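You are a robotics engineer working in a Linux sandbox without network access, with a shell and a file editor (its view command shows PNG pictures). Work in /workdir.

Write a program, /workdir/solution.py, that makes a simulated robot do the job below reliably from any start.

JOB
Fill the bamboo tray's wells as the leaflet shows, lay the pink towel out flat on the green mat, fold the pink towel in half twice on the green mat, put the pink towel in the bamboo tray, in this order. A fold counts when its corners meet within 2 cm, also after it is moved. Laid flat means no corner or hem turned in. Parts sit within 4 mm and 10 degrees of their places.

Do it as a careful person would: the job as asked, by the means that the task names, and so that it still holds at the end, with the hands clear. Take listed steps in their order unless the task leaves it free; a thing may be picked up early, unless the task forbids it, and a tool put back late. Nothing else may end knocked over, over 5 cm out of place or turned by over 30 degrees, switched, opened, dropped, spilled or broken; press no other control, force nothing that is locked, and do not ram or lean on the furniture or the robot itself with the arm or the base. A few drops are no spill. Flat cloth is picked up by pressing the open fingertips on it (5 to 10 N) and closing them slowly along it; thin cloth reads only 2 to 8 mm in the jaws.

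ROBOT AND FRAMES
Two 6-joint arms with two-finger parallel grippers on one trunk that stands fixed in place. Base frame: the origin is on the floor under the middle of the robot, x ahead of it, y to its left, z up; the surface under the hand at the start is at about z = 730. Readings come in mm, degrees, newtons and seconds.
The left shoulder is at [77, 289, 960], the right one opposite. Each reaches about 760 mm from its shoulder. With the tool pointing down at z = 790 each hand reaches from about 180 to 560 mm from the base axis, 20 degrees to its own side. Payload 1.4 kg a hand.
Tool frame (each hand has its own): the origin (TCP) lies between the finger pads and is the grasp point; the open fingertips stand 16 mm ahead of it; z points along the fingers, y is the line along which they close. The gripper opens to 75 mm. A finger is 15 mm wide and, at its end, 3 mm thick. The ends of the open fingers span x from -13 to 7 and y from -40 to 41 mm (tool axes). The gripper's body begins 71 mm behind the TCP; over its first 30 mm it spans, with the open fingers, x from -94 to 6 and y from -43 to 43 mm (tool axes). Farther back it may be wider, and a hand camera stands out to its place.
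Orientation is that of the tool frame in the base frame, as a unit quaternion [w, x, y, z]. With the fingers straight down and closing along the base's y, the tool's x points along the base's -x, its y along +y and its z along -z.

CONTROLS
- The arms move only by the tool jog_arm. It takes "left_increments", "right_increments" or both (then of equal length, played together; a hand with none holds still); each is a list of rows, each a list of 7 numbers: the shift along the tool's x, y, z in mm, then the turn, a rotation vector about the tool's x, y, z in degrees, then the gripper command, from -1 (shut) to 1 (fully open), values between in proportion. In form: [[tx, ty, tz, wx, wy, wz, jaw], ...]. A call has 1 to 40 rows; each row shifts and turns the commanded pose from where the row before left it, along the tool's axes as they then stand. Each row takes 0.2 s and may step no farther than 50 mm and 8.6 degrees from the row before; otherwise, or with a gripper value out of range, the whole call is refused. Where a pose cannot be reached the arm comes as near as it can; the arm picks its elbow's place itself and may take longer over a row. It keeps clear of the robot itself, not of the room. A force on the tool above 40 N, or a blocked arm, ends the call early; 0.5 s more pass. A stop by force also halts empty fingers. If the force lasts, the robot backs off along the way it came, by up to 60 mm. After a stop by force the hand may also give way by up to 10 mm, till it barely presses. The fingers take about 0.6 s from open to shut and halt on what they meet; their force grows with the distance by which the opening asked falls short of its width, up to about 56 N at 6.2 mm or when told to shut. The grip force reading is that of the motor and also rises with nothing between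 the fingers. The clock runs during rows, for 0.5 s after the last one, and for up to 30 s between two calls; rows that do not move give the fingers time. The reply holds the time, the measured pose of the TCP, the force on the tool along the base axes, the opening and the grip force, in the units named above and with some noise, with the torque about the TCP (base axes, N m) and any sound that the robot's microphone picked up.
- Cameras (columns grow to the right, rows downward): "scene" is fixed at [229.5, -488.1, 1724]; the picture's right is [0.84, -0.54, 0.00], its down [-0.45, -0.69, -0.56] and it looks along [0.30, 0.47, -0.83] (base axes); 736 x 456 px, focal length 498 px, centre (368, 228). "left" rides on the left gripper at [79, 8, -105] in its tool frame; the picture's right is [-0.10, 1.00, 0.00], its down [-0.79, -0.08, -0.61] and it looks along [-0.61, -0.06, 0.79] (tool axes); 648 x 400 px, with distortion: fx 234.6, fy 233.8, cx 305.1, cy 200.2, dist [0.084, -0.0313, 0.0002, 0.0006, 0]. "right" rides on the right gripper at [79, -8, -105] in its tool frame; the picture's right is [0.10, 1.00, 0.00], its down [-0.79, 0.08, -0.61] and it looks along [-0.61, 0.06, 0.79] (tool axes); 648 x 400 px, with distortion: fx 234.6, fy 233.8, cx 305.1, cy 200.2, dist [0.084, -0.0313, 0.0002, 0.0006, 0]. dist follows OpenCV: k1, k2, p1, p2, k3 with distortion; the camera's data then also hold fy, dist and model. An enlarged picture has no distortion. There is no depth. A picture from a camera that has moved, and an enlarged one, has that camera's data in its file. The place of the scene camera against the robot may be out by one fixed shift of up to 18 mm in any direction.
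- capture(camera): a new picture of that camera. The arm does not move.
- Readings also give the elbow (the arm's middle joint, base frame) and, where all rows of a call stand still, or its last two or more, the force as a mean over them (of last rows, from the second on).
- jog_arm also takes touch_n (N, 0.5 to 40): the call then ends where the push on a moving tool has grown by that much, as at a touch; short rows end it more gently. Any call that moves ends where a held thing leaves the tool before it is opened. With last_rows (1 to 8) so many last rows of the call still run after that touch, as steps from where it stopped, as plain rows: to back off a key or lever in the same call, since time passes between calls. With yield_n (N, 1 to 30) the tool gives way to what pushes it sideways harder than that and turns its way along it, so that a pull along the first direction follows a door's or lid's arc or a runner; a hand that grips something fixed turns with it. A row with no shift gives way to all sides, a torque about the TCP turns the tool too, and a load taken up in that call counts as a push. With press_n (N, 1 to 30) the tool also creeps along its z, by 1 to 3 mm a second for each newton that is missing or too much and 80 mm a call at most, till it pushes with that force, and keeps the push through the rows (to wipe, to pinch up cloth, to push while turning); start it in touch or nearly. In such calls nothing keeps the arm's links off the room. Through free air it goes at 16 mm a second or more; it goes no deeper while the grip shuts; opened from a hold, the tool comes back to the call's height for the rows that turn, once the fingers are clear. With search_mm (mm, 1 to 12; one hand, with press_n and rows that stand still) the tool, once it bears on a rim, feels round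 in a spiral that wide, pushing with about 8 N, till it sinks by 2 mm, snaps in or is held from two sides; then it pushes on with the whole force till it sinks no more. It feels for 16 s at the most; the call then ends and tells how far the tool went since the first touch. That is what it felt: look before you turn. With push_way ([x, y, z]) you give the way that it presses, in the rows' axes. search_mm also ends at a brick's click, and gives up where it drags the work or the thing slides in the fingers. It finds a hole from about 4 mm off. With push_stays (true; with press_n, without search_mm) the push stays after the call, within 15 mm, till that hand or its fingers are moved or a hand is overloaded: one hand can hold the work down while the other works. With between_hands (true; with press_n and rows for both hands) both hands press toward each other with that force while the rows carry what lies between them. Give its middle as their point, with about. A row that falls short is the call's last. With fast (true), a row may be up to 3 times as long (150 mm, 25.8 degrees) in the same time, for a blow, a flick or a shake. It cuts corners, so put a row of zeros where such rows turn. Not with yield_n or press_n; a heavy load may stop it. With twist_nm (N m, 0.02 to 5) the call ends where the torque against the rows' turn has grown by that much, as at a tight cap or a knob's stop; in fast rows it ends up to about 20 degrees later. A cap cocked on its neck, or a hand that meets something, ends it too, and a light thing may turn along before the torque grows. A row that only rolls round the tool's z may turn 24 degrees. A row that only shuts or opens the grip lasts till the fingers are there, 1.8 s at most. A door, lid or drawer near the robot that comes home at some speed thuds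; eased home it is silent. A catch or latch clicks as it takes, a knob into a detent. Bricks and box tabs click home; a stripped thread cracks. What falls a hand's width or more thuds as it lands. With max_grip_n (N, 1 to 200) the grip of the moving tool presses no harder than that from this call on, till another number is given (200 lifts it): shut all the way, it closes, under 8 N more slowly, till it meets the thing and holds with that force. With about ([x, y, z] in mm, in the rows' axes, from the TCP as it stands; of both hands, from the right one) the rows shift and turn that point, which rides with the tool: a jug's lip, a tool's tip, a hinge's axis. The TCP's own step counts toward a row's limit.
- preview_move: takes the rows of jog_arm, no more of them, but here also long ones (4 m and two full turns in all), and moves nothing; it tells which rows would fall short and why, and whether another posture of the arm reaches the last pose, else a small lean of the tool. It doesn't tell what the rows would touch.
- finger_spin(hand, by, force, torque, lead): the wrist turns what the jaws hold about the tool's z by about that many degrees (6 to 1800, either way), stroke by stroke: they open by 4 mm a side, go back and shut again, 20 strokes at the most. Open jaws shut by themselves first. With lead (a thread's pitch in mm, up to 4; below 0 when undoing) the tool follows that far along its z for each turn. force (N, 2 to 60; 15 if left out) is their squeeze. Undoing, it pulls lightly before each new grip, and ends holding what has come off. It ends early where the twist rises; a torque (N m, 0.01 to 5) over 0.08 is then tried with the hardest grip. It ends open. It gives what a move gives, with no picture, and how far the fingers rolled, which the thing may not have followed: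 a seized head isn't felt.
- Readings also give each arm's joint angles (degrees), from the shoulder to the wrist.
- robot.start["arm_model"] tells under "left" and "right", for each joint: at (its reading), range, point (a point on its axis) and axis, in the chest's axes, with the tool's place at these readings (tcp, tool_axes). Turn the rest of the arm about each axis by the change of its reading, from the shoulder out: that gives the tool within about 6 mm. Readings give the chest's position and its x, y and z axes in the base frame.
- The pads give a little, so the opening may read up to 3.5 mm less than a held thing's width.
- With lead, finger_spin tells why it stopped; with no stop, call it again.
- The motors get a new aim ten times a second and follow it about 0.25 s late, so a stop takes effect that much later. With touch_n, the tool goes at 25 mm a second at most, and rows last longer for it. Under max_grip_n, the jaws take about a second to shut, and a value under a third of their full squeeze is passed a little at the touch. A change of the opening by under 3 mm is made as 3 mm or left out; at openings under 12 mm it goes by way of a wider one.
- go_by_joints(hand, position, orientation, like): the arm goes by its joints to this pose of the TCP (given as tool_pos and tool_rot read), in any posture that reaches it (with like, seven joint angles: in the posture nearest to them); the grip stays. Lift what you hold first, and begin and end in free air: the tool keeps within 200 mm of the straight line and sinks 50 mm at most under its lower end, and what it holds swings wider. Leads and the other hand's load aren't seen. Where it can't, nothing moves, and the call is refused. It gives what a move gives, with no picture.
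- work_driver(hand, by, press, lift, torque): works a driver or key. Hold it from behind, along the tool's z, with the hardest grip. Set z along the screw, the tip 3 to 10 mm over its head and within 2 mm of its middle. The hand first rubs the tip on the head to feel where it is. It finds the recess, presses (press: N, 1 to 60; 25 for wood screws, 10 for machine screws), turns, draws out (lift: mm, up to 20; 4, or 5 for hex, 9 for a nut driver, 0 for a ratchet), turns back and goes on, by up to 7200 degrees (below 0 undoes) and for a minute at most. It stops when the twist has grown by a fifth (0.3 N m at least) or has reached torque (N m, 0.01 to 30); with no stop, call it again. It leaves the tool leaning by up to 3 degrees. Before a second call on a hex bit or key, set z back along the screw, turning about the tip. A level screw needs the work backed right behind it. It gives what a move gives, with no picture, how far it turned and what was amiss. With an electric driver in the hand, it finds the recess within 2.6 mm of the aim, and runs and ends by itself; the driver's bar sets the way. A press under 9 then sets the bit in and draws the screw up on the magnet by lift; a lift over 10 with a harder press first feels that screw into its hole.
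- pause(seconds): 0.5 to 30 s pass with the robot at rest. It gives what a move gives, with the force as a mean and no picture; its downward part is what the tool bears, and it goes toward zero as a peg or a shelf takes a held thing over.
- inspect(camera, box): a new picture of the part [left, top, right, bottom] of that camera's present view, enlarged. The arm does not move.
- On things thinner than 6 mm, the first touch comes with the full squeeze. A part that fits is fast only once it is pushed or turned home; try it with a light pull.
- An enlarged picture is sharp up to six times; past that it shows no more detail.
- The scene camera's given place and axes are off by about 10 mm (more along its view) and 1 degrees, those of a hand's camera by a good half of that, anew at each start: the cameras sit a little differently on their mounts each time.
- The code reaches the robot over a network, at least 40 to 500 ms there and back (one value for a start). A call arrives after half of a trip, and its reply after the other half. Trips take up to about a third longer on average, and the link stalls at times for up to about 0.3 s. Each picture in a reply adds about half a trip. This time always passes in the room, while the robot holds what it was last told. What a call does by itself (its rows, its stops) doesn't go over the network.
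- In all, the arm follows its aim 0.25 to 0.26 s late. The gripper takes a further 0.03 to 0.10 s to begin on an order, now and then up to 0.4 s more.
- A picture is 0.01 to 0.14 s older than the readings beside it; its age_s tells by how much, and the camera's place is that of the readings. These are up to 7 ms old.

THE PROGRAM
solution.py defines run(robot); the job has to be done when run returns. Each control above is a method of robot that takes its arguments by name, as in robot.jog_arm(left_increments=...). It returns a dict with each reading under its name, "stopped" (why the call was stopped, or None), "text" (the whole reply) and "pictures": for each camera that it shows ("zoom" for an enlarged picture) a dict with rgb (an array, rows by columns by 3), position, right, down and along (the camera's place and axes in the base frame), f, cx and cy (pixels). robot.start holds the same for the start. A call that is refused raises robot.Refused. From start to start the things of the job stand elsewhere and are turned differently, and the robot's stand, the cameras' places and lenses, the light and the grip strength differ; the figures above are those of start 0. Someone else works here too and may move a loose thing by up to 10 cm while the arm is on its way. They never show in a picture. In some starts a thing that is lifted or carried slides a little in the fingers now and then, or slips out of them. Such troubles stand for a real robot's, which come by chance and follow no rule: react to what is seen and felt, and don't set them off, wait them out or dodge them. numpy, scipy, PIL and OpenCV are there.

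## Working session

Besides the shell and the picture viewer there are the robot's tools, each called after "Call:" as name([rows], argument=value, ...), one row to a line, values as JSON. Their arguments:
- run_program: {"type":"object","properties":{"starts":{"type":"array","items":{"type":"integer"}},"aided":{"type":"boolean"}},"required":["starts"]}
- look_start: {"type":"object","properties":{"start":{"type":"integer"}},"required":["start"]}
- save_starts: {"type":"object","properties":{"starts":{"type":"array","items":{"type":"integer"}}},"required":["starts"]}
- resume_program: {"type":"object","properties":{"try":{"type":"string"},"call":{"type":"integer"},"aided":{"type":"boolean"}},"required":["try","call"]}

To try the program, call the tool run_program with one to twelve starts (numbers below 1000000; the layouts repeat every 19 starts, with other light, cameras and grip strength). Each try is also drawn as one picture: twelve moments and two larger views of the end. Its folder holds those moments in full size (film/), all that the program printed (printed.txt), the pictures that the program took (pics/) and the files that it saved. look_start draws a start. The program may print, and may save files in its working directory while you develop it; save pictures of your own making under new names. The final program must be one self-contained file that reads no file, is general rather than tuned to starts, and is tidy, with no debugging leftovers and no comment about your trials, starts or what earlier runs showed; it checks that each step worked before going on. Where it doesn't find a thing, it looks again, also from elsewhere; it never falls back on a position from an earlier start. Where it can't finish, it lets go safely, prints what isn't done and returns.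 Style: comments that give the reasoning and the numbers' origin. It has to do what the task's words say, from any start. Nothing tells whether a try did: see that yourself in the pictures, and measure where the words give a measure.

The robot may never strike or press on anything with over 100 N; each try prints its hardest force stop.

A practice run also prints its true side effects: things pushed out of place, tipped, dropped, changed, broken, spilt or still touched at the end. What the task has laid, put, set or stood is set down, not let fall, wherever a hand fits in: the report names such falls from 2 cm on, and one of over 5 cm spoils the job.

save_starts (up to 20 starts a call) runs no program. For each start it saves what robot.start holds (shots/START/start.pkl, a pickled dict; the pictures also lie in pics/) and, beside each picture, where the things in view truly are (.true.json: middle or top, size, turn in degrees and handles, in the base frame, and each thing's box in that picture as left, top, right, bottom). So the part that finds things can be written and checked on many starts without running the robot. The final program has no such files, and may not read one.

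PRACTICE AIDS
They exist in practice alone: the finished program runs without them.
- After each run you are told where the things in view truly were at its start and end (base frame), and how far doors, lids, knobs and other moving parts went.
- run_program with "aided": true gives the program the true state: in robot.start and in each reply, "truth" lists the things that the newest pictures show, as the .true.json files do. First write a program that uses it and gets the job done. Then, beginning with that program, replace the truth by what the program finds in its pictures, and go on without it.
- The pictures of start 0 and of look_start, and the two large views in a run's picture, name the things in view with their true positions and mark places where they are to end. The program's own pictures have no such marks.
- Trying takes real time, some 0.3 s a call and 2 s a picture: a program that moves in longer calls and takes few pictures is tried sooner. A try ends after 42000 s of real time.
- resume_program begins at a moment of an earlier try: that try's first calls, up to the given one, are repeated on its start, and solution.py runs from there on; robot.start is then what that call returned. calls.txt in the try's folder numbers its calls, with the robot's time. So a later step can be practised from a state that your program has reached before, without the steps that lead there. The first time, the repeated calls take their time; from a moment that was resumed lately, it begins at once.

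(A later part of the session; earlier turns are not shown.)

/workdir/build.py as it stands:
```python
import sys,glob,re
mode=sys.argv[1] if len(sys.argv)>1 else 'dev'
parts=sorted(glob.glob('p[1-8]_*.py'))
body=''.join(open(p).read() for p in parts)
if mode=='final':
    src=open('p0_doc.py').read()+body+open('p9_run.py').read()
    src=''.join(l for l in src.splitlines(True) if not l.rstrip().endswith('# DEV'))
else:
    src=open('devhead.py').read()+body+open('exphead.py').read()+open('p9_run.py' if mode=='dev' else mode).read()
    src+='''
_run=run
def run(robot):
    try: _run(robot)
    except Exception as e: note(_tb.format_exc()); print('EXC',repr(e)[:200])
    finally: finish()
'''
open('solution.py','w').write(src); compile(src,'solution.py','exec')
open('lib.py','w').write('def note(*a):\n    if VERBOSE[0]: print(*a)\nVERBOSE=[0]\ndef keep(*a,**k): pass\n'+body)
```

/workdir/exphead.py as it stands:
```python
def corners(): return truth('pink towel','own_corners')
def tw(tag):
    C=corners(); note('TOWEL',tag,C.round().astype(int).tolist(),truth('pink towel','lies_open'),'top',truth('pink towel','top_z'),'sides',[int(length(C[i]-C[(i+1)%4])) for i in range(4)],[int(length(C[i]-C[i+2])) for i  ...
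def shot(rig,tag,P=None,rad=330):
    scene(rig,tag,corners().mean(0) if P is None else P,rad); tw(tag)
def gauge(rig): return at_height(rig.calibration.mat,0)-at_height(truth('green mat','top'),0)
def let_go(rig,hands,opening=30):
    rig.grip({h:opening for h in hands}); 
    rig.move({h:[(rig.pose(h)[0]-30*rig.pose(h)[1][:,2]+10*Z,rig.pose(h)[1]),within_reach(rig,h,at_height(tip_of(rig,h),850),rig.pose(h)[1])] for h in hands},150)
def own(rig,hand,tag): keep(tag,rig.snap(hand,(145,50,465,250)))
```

View /workdir/v/a.png

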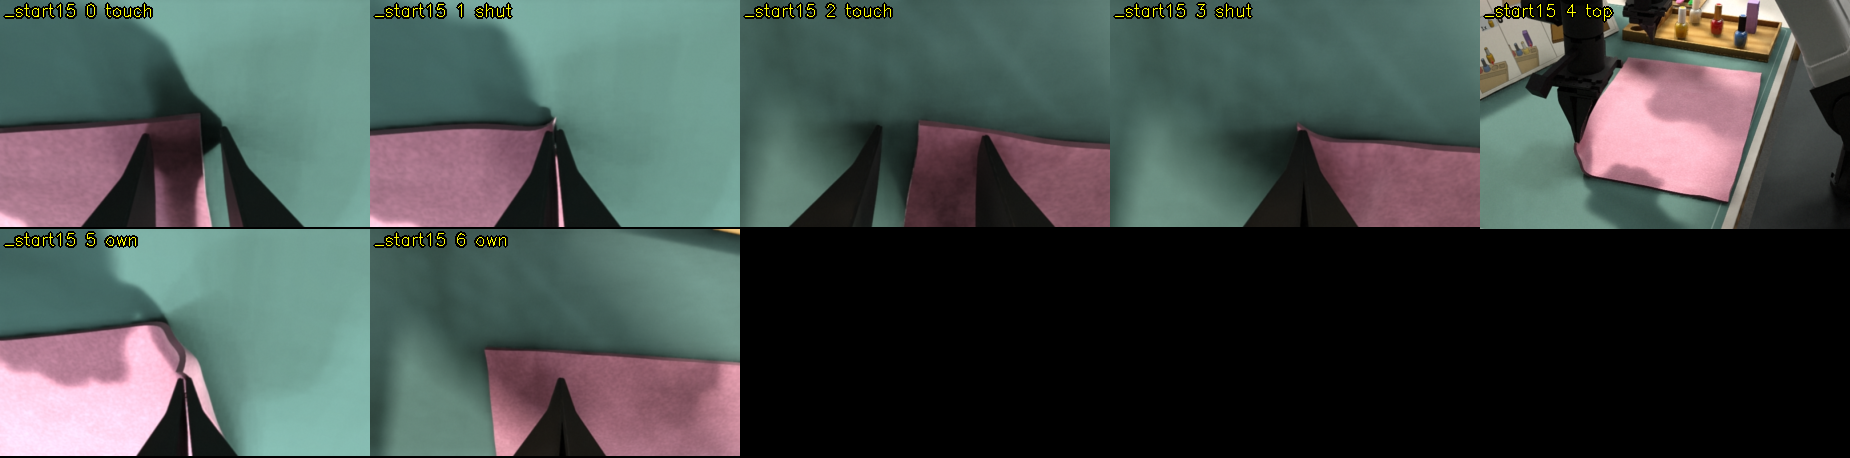

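```bash
cd /workdir && ls && wc -l p*.py exp*.py devhead.py exphead.py build.py
```

```text
build.py
cv.py
dev.py
devhead.py
exp.py
exp_flat1.py
exphead.py
fit0.py
kv.py
layouts.pkl
lg
lib.py
montage.py
mv.py
p1_base.py
p2_see.py
p3_move.py
p5_towel.py
pics
poses.pkl
poses13.pkl
runs
shots
show.py
solution.py
start0
stats.py
t1.py
t10.py
t11.py
t12.py
t13.py
t2.py
t3.py
t4.py
t5.py
t6.py
t7.py
t8.py
t9.py
v
xlib.py
  136 p1_base.py
  476 p2_see.py
  334 p3_move.py
  192 p5_towel.py
   19 exp.py
   40 exp_flat1.py
   10 exphead.py
   51 devhead.py
   10 exphead.py
   18 build.py
 1286 total
```

```bash
cd /workdir && cat p1_base.py p2_see.py
```

```text
import collections
import itertools
import math

import cv2
import numpy as np
from scipy import ndimage

# ---------------------------------------------------------------------------------------------
# Geometry. Millimetres, degrees and newtons; base frame unless a name says otherwise.
# ---------------------------------------------------------------------------------------------

HANDS = ("left", "right")
X, Y, Z = np.eye(3)
MAT_Z = 730.0  # the table's height, from the job's text
TIP_AHEAD = 16.0  # the fingertips stand this far ahead of the TCP, from the job's text


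class Trouble(Exception):
    """A step that cannot be finished; the text says why."""


def vec(*numbers):
    return np.array(numbers, float)


def length(v):
    return np.linalg.norm(v, axis=-1)


def unit(v):
    return v / (length(v)[..., None] + 1e-9)


def at_height(point, z):
    return vec(point[0], point[1], z)


def bearing(v):
    return math.degrees(math.atan2(v[1], v[0]))


def toward(angle):
    return vec(math.cos(math.radians(angle)), math.sin(math.radians(angle)), 0)


def wrap(angle, period=360.0):
    return (angle + period / 2) % period - period / 2


def ramp(x, zero, one):
    """0 at `zero`, 1 at `one`, linear between and flat outside."""
    return np.clip((x - zero) / (one - zero), 0, 1)


def turn(rotation_vector):
    return cv2.Rodrigues(np.radians(np.asarray(rotation_vector, float)))[0]


def turn_vector(rotation):
    """Inverse of turn(), for turns of less than half a circle."""
    axis = (rotation - rotation.T)[[2, 0, 1], [1, 2, 0]] / 2
    return unit(axis) * math.degrees(math.atan2(length(axis), (np.trace(rotation) - 1) / 2))


def from_quaternion(q):
    angle = 2 * math.atan2(length(vec(*q[1:])), q[0])
    return turn(unit(vec(*q[1:])) * math.degrees(angle))


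def attitude(heading, pitch=0.0, roll=0.0):
    """Tool axes with the fingers down and the hand's camera looking toward `heading`; then the
    fingertips are swung forward by `pitch` and toward the tool's +y by `roll`."""
    return turn(Z * heading) @ turn(Y * -pitch) @ turn(X * roll) @ np.diag([-1.0, 1.0, -1.0])


def leaning(rotation, way, angle):
    """`rotation` with the fingertips swung by `angle` toward the level direction `way`."""
    return turn(np.cross(unit(at_height(way, 0)), Z) * angle) @ rotation


def to_base(pose, points):
    """Points given in a flat frame (x, y, yaw) on the table, in the base frame."""
    return np.asarray(points, float) @ turn(Z * pose[2]).T + at_height(pose, 0)


def from_base(pose, points):
    return (np.asarray(points, float) - at_height(pose, 0)) @ turn(Z * pose[2])


# ---------------------------------------------------------------------------------------------
# The arms. The links are the distances between the joint points of robot.start["arm_model"].
# ---------------------------------------------------------------------------------------------

ARM_BASE = {"left": vec(60, 300, 960), "right": vec(60, -300, 960)}
SHOULDER_OUT, UPPER_ARM, FOREARM, WRIST_LINK = 20.0, 264.0, vec(-60, 0, 245), 74.0
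WRIST_TO_TCP = vec(44, 0, 166.2)
CAMERA_AT = {"left": vec(79, 8, -105), "right": vec(79, -8, -105)}
# The joints' ranges less a few degrees for the calibration offsets. The elbow is straight at 14
# degrees and is kept well short of that, where the arm would be weak along its length.
JOINT_LOW = vec(-135, -80, 26, -85, -80, -113)
JOINT_HIGH = vec(135, 110, 160, 85, 80, 113)


def forward(hand, q):
    """The TCP's place and axes at these joint angles."""
    axes = turn(Z * q[0])
    place = ARM_BASE[hand] + axes[:, 0] * SHOULDER_OUT
    for angle, link in zip(q[1:4], (Z * UPPER_ARM, FOREARM, Z * WRIST_LINK)):
        axes = axes @ turn(Y * angle)
        place = place + axes @ link
    axes = axes @ turn(X * q[4]) @ turn(Z * q[5])
    return place + axes @ WRIST_TO_TCP, axes


def inverse(hand, place, axes):
    """Joint angles for a pose, elbow up; a pose too far away gives a straight elbow."""
    wrist = place - axes @ WRIST_TO_TCP - ARM_BASE[hand]
    yaw = bearing(wrist)
    m = turn(Z * -yaw) @ axes
    pitch = math.atan2(m[0, 2], m[2, 2]) % (2 * math.pi)
    out = math.hypot(wrist[0], wrist[1]) - SHOULDER_OUT - WRIST_LINK * math.sin(pitch)
    up = wrist[2] - WRIST_LINK * math.cos(pitch)
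    forearm = math.hypot(FOREARM[0], FOREARM[2])
    bend = math.acos(max(-1, min(1, (out**2 + up**2 - UPPER_ARM**2 - forearm**2)
                                 / (2 * UPPER_ARM * forearm))))
    shoulder = math.atan2(out, up) - math.atan2(forearm * math.sin(bend),
                                                UPPER_ARM + forearm * math.cos(bend))
    elbow = bend - math.atan2(FOREARM[0], FOREARM[2])
    side, roll = math.asin(max(-1, min(1, -m[1, 2]))), math.atan2(m[1, 0], m[1, 1])
    return vec(yaw, *np.degrees([shoulder, elbow, pitch - shoulder - elbow, side, roll]))


def joint_room(q):
    """Degrees to the nearest joint limit; below zero the pose is out of reach."""
    return float(np.minimum(q - JOINT_LOW, JOINT_HIGH - q).min())


# ---------------------------------------------------------------------------------------------
# Pictures and colours
# ---------------------------------------------------------------------------------------------

# Hulls in tool axes that hold a shut finger and the gripper's body as its own camera sees them.
FINGER_HULL = np.array([(8, -2, 18), (8, 6, 18), (-13, 6, 18), (8, -3, -71), (-94, -3, -71),
                        (8, 35, -60), (-40, 43, -60)], float)
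BODY_HULL = np.array([(x, y, z) for x in (-94, 12) for y in (-62, 62) for z in (-62, -100)], float)


class Picture:
    """A picture, with the best known place and axes (right, down, along) of its camera."""

    def __init__(self, data, hand=None):
        self.rgb = cv2.GaussianBlur(np.asarray(data["rgb"], np.float32), (0, 0), 0.6)
        self.focal = vec(data["f"], data.get("fy", data["f"]))
        self.centre = vec(data["cx"], data["cy"])
        self.dist = data.get("dist")
        u, _, vt = np.linalg.svd(np.stack([data["right"], data["down"], data["along"]], 1))
        self.place, self.axes = vec(*data["position"]), u @ vt
        self.hand = hand
        self.size = vec(self.rgb.shape[1], self.rgb.shape[0])

    def project(self, points):
        """Pixels of the points; what is behind or far beside the camera lands off the picture."""
        local = (points - self.place) @ self.axes
        xy = local[..., :2] / np.maximum(local[..., 2:], 1e-3)
        if self.dist is not None:
            k1, k2 = self.dist[:2]
            r2 = np.minimum((xy**2).sum(-1, keepdims=True), 2.9)  # the polynomial folds beyond
            xy = xy * (1 + k1 * r2 + k2 * r2**2)
        return np.clip(xy * self.focal + self.centre, -1e4, 1e4)

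    def rays(self, pixels):
        xy = seen = (np.asarray(pixels, float) - self.centre) / self.focal
        if self.dist is not None:
            k1, k2 = self.dist[:2]
            for _ in range(8):
                r2 = np.minimum((xy**2).sum(-1, keepdims=True), 2.9)
                xy = seen / (1 + k1 * r2 + k2 * r2**2)
        return unit(xy @ self.axes[:, :2].T + self.axes[:, 2])

    def on_level(self, pixels, z):
        """Where the pixels' rays meet the height z."""
        rays = self.rays(pixels)
        return self.place + rays * (z - self.place[2]) / np.minimum(rays[..., 2:], -1e-3)

    def holds(self, pixels, margin=2):
        return ((pixels > margin) & (pixels < self.size - 1 - margin)).all(-1)

    def sample(self, pixels):
        """Colours at an array of pixels (two leading axes); black off the picture."""
        pixels = pixels.astype(np.float32)
        return cv2.remap(self.rgb, pixels[..., 0], pixels[..., 1], cv2.INTER_LINEAR)

    def colours(self, points):
        return self.sample(self.project(points))

    def hand_mask(self, opening):
        """The pixels that the hand's own fingers and body may cover at this opening."""
        mask = np.zeros(self.rgb.shape[:2], np.uint8)
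        finger = FINGER_HULL + Y * opening / 2
        for hull in (finger, finger * (1, -1, 1), BODY_HULL):
            pixels = self.project(self.tool[0] + hull @ self.tool[1].T)
            cv2.fillConvexPoly(mask, cv2.convexHull(np.int32(pixels.round())), 1)
        return mask > 0


def chroma(rgb):
    """ln(R/G), ln(B/G) and brightness. The ratios hardly change with the light: about
    (-0.3, -0.07) on the mat, (0.25, -0.5) on bamboo, (0.4, 0.13) on the towel and (0, -0.06) on
    the table, each give or take 0.08. The 6 added tames the grain in dark places."""
    rgb = rgb + 6
    return np.log(rgb[..., 0] / rgb[..., 1]), np.log(rgb[..., 2] / rgb[..., 1]), rgb.max(-1)


def is_mat(rgb):
    red, blue, light = chroma(rgb)
    return ramp(red, -0.07, -0.16) * ramp(blue, 0.25, 0.12) * ramp(light, 22, 40)


def is_wood(rgb):
    red, blue, light = chroma(rgb)
    return ramp(red, 0.03, 0.12) * ramp(blue, -0.2, -0.32) * ramp(light, 18, 32)


def is_pale(rgb):
    red, blue, light = chroma(rgb)
    return ramp(abs(red), 0.16, 0.1) * ramp(abs(blue + 0.07), 0.25, 0.17) * ramp(light, 60, 95)


def is_pink(rgb):
    red, blue, light = chroma(rgb)
    return (ramp(red, 0.08, 0.18) * ramp(blue, -0.14, -0.05) * ramp(red - blue, -0.08, 0.02)
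            * ramp(light, 22, 36))


def gain(brighter, darker):
    return brighter.sum(-1) / (darker.sum(-1) + 1)


def mat_border(inside, outside):
    return is_mat(inside) * is_pale(outside) * ramp(gain(outside, inside), 1.05, 1.25)


def tray_border(inside, outside):
    return is_wood(inside) * np.maximum(is_mat(outside), is_pale(outside))


def well_border(inside, outside):
    return (is_wood(outside) * ramp(gain(outside, inside), 1.12, 1.4)
            * ramp(chroma(inside)[1], -0.05, -0.2))


def find_borders(picture, pixels, normals, reach, border):
    """Searches along each outward normal, `reach` pixels either way, for the sharpest step whose
    two sides suit `border`. Gives which were found and how far out, to a part of a pixel."""
    steps = np.arange(-math.ceil(reach.max()) - 4, math.ceil(reach.max()) + 4.1, 0.5)
    line = picture.sample(pixels[:, None] + normals[:, None] * steps[None, :, None])
    inside, outside = (line[:, 2:-14] + line[:, 4:-12]) / 2, (line[:, 14:-2] + line[:, 12:-4]) / 2
    steps = steps[8:-8]
    suits = border(inside, outside) * (abs(steps) <= reach[:, None])
    slope = ((line[:, 9:-7] - line[:, 7:-9]) * unit(outside - inside)).sum(-1)
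    score = suits * np.maximum(slope, 0) * (1 - 0.3 * abs(steps) / reach[:, None])
    best, rows = np.clip(score.argmax(1), 1, len(steps) - 2), np.arange(len(pixels))
    before, peak, after = (slope[rows, best + k] for k in (-1, 0, 1))
    shift = np.clip(0.5 * (before - after) / np.minimum(before - 2 * peak + after, -1e-6), -1, 1)
    return (suits[rows, best] > 0.4) & (score[rows, best] > 0), steps[best] + 0.5 * shift


def outline_normals(picture, outline):
    """Pixels and outward unit normals of outline rows (point, tangent, inward direction)."""
    pixels = picture.project(outline[:, 0])
    tangent = picture.project(outline[:, 0] + outline[:, 1]) - pixels
    inward = picture.project(outline[:, 0] + outline[:, 2]) - pixels
    normals = unit(tangent[:, ::-1] * (-1, 1))
    return pixels, normals * np.where((normals * inward).sum(1) > 0, -1, 1)[:, None]


class Plan:
    """A grid on the table. Rows run along x and columns along y."""

    def __init__(self, low, high, cell):
        self.low, self.cell = vec(*low[:2]), cell
        xs, ys = (np.arange(low[k], high[k], cell) for k in (0, 1))
        self.xy = np.stack(np.meshgrid(xs, ys, indexing="ij"), -1)

    def points(self, z):
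        return np.concatenate([self.xy, np.full(self.xy.shape[:2] + (1,), z)], -1)

    def view(self, picture, z):
        return picture.colours(self.points(z))

    def share(self, pictures, z, tests):
        """For each colour test, its share of the votes that all the tests get in a cell. The
        robot's own black parts pass no test, so what they hide counts for nothing."""
        views = [self.view(picture, z) for picture in pictures]
        votes = [sum(test(view) for view in views) for test in tests]
        return [(v / np.maximum(sum(votes), 1)).astype(np.float32) for v in votes]

    def best_placement(self, layers, radius, yaws):
        """The (x, y, yaw) at which a pattern fits best, and its score in square millimetres.
        `layers` pairs a map with a function of (u, v) that weighs it around that place."""
        offsets = np.arange(-(radius // self.cell), radius // self.cell + 1) * self.cell
        dx, dy = np.meshgrid(offsets, offsets, indexing="ij")
        best = (None, -np.inf)
        for yaw in yaws:
            c, s, _ = toward(yaw)
            u, v = c * dx + s * dy, c * dy - s * dx
            score = sum(cv2.filter2D(layer, -1, weight(u, v).astype(np.float32),
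                                     borderType=cv2.BORDER_CONSTANT) for layer, weight in layers)
            cell = np.unravel_index(score.argmax(), score.shape)
            if score[cell] * self.cell**2 > best[1]:
                best = (vec(*self.xy[cell], yaw), score[cell] * self.cell**2)
        return best


def in_box(u, v, half_u, half_v):
    return 1.0 * ((abs(u) <= half_u) & (abs(v) <= half_v))


# ---------------------------------------------------------------------------------------------
# The mat and the tray, as measured in enlarged pictures. The tray's frame has u along the row of
# wells, from the first to the square one, and v from its middle toward the wells.
# ---------------------------------------------------------------------------------------------

MAT_HALF = (300.0, 440.0)
TRAY_HALF = (100.0, 165.0)
TRAY_FLOOR_Z, TRAY_RIM_Z, RACK_Z = 735.0, 749.0, 755.5  # the rack is the strip with the wells
RACK_FROM_V, WELL_V = 107.0, 136.0
WELL_U = (-77.5, -37.5, 2.5, 42.5, 80.7)
WELL_RADIUS, SQUARE_WELL_HALF = 16.8, 13.5
LEAFLET_HALF = 210.0


def straight(start, end, inward, spacing):
    start, end = vec(*start), vec(*end)
    count = max(2, int(length(end - start) / spacing))
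    points = start + (end - start) * (np.arange(count)[:, None] + 0.5) / count
    return np.stack(np.broadcast_arrays(points, unit(end - start), vec(*inward)), 1)


def circle(centre, radius, count):
    out = np.array([toward(a) for a in np.arange(count) * 360 / count])
    return np.stack([centre + radius * out, np.cross(Z, out), -out], 1)


def mat_outline():
    u, v = MAT_HALF
    return np.vstack([straight((s * u, -v, MAT_Z), (s * u, v, MAT_Z), -s * X, 10) for s in (-1, 1)]
                     + [straight((-u, s * v, MAT_Z), (u, s * v, MAT_Z), -s * Y, 10)
                        for s in (-1, 1)])


def tray_outline(eye):
    """From outside a wall its foot bounds the tray in the picture, from inside its top does."""
    u, v = TRAY_HALF
    parts = []
    for s in (-1, 1):
        rim, rack = (MAT_Z, MAT_Z) if s * eye[0] > u else (TRAY_RIM_Z, RACK_Z)
        parts += [straight((s * u, -v + 2, rim), (s * u, RACK_FROM_V - 12, rim), -s * X, 8),
                  straight((s * u, RACK_FROM_V + 2, rack), (s * u, v - 2, rack), -s * X, 5)]
        z = MAT_Z if s * eye[1] > v else RACK_Z if s > 0 else TRAY_RIM_Z
        parts.append(straight((2 - u, s * v, z), (u - 2, s * v, z), -s * Y, 6))
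    return np.vstack(parts)


def wells_outline():
    parts = [circle(vec(u, WELL_V, RACK_Z), WELL_RADIUS, 20) for u in WELL_U[:4]]
    centre, half = vec(WELL_U[4], WELL_V, RACK_Z), SQUARE_WELL_HALF
    for out, along in ((X, Y), (-X, Y), (Y, X), (-Y, X)):
        middle = centre + half * out
        parts.append(straight(middle - 11 * along, middle + 11 * along, -out, 4))
    return np.vstack(parts)


def placed(outline, pose):
    moved = outline @ turn(Z * pose[2]).T
    moved[:, 0, :2] += pose[:2]
    return moved


TABLE = Plan((60, -800), (1000, 800), 5)  # all that the arms could reach, and the mat beyond it


def largest_part(mask):
    labels, count = ndimage.label(mask)
    return labels == 1 + np.bincount(labels[mask] - 1).argmax() if count else mask


def find_mat(pictures, yaws):
    """The rectangle that holds all the green and has bare table just outside. Dark floor is
    grainy and may pass for green here and there, so specks are opened away."""
    mat, pale, _, _ = TABLE.share(pictures, MAT_Z, (is_mat, is_pale, is_wood, is_pink))
    green = ndimage.binary_opening(mat > 0.6, np.ones((3, 3))).astype(np.float32)
    half_u, half_v = MAT_HALF

    def within(u, v):
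        return in_box(u, v, half_u, half_v)

    def around(u, v):
        return in_box(u, v, half_u + 20, half_v + 20) - within(u, v)

    def edge(u, v):
        return within(u, v) - in_box(u, v, half_u - 20, half_v - 20)

    return TABLE.best_placement([(green, within), (pale, around), (mat, edge)], 550, yaws)[0]


def find_tray(pictures):
    """The tray's rectangle: bamboo within, mat or table around. Which end has the wells is
    left open."""
    mat, pale, wood, _ = TABLE.share(pictures, 742, (is_mat, is_pale, is_wood, is_pink))
    half_u, half_v = TRAY_HALF

    def within(u, v):
        return in_box(u, v, half_u, half_v)

    def around(u, v):
        return in_box(u, v, half_u + 30, half_v + 30) - within(u, v)

    pose, score = TABLE.best_placement(
        [(wood - mat - 0.5 * pale, within), (mat + 0.5 * pale - wood, around)],
        240, range(0, 180, 3))
    return pose if score > 0.45 * 4 * half_u * half_v else None


def find_leaflet(pictures):
    """The foot of the standing leaflet: mat before it, and beyond it (+u) paper instead."""
    mat, pale, wood, _ = TABLE.share(pictures, MAT_Z, (is_mat, is_pale, is_wood, is_pink))
    green = cv2.morphologyEx(mat, cv2.MORPH_CLOSE, np.ones((3, 3)))
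    before_far_edge = ndimage.binary_fill_holes(cv2.dilate(green, np.ones((1, 110))) > 0.5)
    paper = (pale + 0.3 * wood - mat) * before_far_edge
    pose, score = TABLE.best_placement(
        [(green, lambda u, v: in_box(u + 17.5, v, 15, LEAFLET_HALF)),
         (paper.astype(np.float32), lambda u, v: in_box(u - 17.5, v, 15, LEAFLET_HALF))],
        230, range(-40, 41, 2))
    return pose if score > 0.5 * 120 * LEAFLET_HALF else None


def find_fingertips(pictures):
    """Pixels of the two open fingertips in pictures of one and the same part of a hand camera's
    view. The fingers stay put while the room moves, so only they are dark in all of them."""
    light = cv2.GaussianBlur(np.max([p.rgb.max(-1) for p in pictures], 0), (0, 0), 1.0)
    finger = np.percentile(light[-40:], 15)
    labels, _ = ndimage.label(light < finger + 0.45 * (np.median(light[:60]) - finger))
    tips = []
    middle = light.shape[1] // 2
    for columns in (slice(0, middle), slice(middle, None)):
        bottom = labels[-3, columns]
        if not bottom.any():
            return None
        rows, cols = np.nonzero(labels[:, columns] == np.bincount(bottom[bottom > 0]).argmax())
        tips.append((columns.start + cols[rows < rows.min() + 4].mean(), rows.min() - 0.5))
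    return np.array(tips) if min(tip[1] for tip in tips) > 5 else None


# ---------------------------------------------------------------------------------------------
# Calibration. The readings are degrees off and the cameras sit up to 2 cm off their places, so
# one Kalman filter follows these errors together with the mat and the tray. Every picture adds
# the edges it shows.
# ---------------------------------------------------------------------------------------------

class Calibration:
    # Per hand: joint offsets, the camera's shift and turn on its mount, and the joints' play at
    # the latest picture. The spreads are those that fitting many views of the mat gives.
    SPREAD = vec(1, 1, 1, 1.2, 2, 3, 7, 7, 12, 0.6, 0.6, 0.6, 0.1, 0.12, 0.15, 0.25, 0.25, 0.25)
    FIRST = {"left": 0, "right": 18}
    MAT, TRAY = slice(36, 39), slice(39, 42)
    # The corner of an open fingertip that shows uppermost in the hand's camera, in tool axes.
    TIPS = np.array([(7.0, -39.0, 15.0), (7.0, 39.0, 15.0)])

    def __init__(self, start):
        self.state = np.zeros(42)
        self.state[self.TRAY] = (-5000, 0, 0)  # out of all pictures until it is found
        self.cov = np.diag(np.r_[self.SPREAD, self.SPREAD, np.ones(6)] ** 2)
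        self.mount = {}
        for hand in HANDS:
            camera = Picture(start["pictures"][hand])
            axes = from_quaternion(start[hand + "_tool_rot"])
            self.mount[hand] = ((camera.place - start[hand + "_tool_pos"]) @ axes,
                                axes.T @ camera.axes)

    @property
    def mat(self):
        return self.state[self.MAT]

    @property
    def tray(self):
        return self.state[self.TRAY]

    def offsets(self, hand, state=None):
        mine = (self.state if state is None else state)[self.FIRST[hand]:]
        return mine[:6] + mine[12:18]

    def camera_in_tool(self, hand, state=None):
        mine = (self.state if state is None else state)[self.FIRST[hand]:]
        place, axes = self.mount[hand]
        return place + axes @ mine[6:9], axes @ turn(mine[9:12])

    def take(self, data, hand):
        """A Picture from a hand's camera, with the joint angles that its stated place implies."""
        picture = Picture(data, hand)
        place, axes = self.mount[hand]
        tool = picture.axes @ axes.T
        picture.joints = inverse(hand, picture.place - tool @ place, tool)
        self.pose(picture)
        return picture

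    def pose(self, picture, state=None):
        """Gives the picture the camera and tool pose that the state implies."""
        picture.tool = forward(picture.hand, picture.joints + self.offsets(picture.hand, state))
        place, axes = self.camera_in_tool(picture.hand, state)
        picture.place = picture.tool[0] + picture.tool[1] @ place
        picture.axes = picture.tool[1] @ axes

    def forget(self, part, spread, value=None):
        """Starts a part of the state afresh, with no ties to the rest."""
        self.cov[part, :] = self.cov[:, part] = 0
        self.cov[part, part] = np.diag(vec(*spread) ** 2)
        if value is not None:
            self.state[part] = value

    def _slopes(self, picture, state, measure):
        """A measure of the picture and its derivatives by the state."""
        first = self.FIRST[picture.hand]
        self.pose(picture, state)
        value = measure(state)
        slopes = np.zeros((len(value), len(state)))
        for k in [*range(first, first + 12), *range(36, 42)]:
            nudged = state.copy()
            nudged[k] += 0.01
            self.pose(picture, nudged)
            slopes[:, k] = (measure(nudged) - value) / 0.01
        slopes[:, first + 12:first + 18] = slopes[:, first:first + 6]
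        self.pose(picture, state)
        return value, slopes

    def fit_fingertips(self, picture, tips):
        """Places the camera on its mount so that the fingertips show where they were seen."""
        def misfit(_):
            return (picture.project(picture.tool[0] + self.TIPS @ picture.tool[1].T) - tips).ravel()

        state, prior = self.state.copy(), np.linalg.inv(self.cov)
        noise = 0.4 * picture.focal[0] / 140  # 0.4 mm at the fingertips' distance
        for _ in range(4):
            value, slopes = self._slopes(picture, state, misfit)
            cov = np.linalg.inv(prior + slopes.T @ slopes / noise**2)
            state -= cov @ (slopes.T @ value / noise**2 + prior @ (state - self.state))
        change = state - self.state
        if change @ prior @ change > 40:
            return False
        self.state, self.cov = state, cov
        return True

    def _edges(self, picture, state, widest):
        """The outline points found in the picture within `widest` pixels of where the state puts
        them: which outline each is on, how far off it is, how far it was sought, and its slopes."""
        self.pose(picture, state)
        outlines = [mat_outline(), tray_outline(from_base(state[self.TRAY], picture.place)),
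                    wells_outline()]
        kinds = np.repeat(range(3), [len(o) for o in outlines])

        def rows(s):
            return np.vstack([placed(o, s[part]) for o, part
                              in zip(outlines, (self.MAT, self.TRAY, self.TRAY))])

        now = rows(state)
        pixels, normals = outline_normals(picture, now)
        _, slopes = self._slopes(picture, state,
                                 lambda s: (picture.project(rows(s)[:, 0]) * normals).sum(1))
        spread = np.sqrt(((slopes @ self.cov) * slopes).sum(1))
        # Never more than 60 mm away, or the leaflet's foot would pass for the mat's far edge.
        limit = abs(((picture.project(now[:, 0] + 60 * now[:, 2]) - pixels) * normals).sum(1))
        reach = np.clip(np.minimum(3.5 * spread, limit), 3, widest)
        # The wells look alike, so they wait until the search cannot stray to the next one.
        usable = picture.holds(pixels, 4) & ((kinds < 2) | (widest <= 6))
        found, shift = np.zeros(len(kinds), bool), np.zeros(len(kinds))
        for kind, border in enumerate((mat_border, tray_border, well_border)):
            some = usable & (kinds == kind)
            if some.any():
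                found[some], shift[some] = find_borders(picture, pixels[some], normals[some],
                                                        reach[some], border)
        return kinds[found], shift[found], reach[found], slopes[found]

    def observe(self, *pictures):
        """Fits the outlines of the mat, the tray and the wells to whole pictures, and keeps what
        that teaches if it is plausible. Gives how many points of each outline fitted. One picture
        is fitted finely; several at once are for a start from afar, and share one play."""
        for first in {self.FIRST[picture.hand] for picture in pictures}:
            self.forget(slice(first + 12, first + 18), self.SPREAD[12:], 0)
        state, prior = self.state.copy(), np.linalg.inv(self.cov)
        single = len(pictures) == 1
        # Neighbouring points err together, hence 1.5 pixels a point though each is good to 0.2.
        noise, fit = (1.5, 1.0) if single else (5.0, 2.0)
        for widest in (45, 25, 12, 6, 3, 3) if single else (45, 45, 30, 20, 12, 6, 4):
            kinds, shift, reach, slopes = map(np.concatenate, zip(
                *[self._edges(picture, state, widest) for picture in pictures]))
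            step, scale = np.zeros(len(state)), np.maximum(reach / 6, 0.6 * fit)
            for softer in (4, 2, 1, 1):  # points far off (shadows, things in front) count little
                weight = 1 / (1 + ((shift - slopes @ step) / (softer * scale)) ** 2) / noise**2
                cov = np.linalg.inv(prior + slopes.T @ (slopes * weight[:, None]))
                step = cov @ (slopes.T @ (weight * shift) - prior @ (state - self.state))
            state += step
        fitted = np.bincount(kinds[abs(shift - slopes @ step) < fit], minlength=3)
        change = state - self.state
        note("observe", len(pictures), fitted, len(kinds), round(change @ prior @ change, 1))  # DEV
        if change @ prior @ change < (60 if single else 120) and fitted.sum() >= 0.7 * len(kinds):
            self.state, self.cov = state, (cov + cov.T) / 2
        else:
            fitted[:] = 0
        for picture in pictures:
            self.pose(picture)
        return fitted
```

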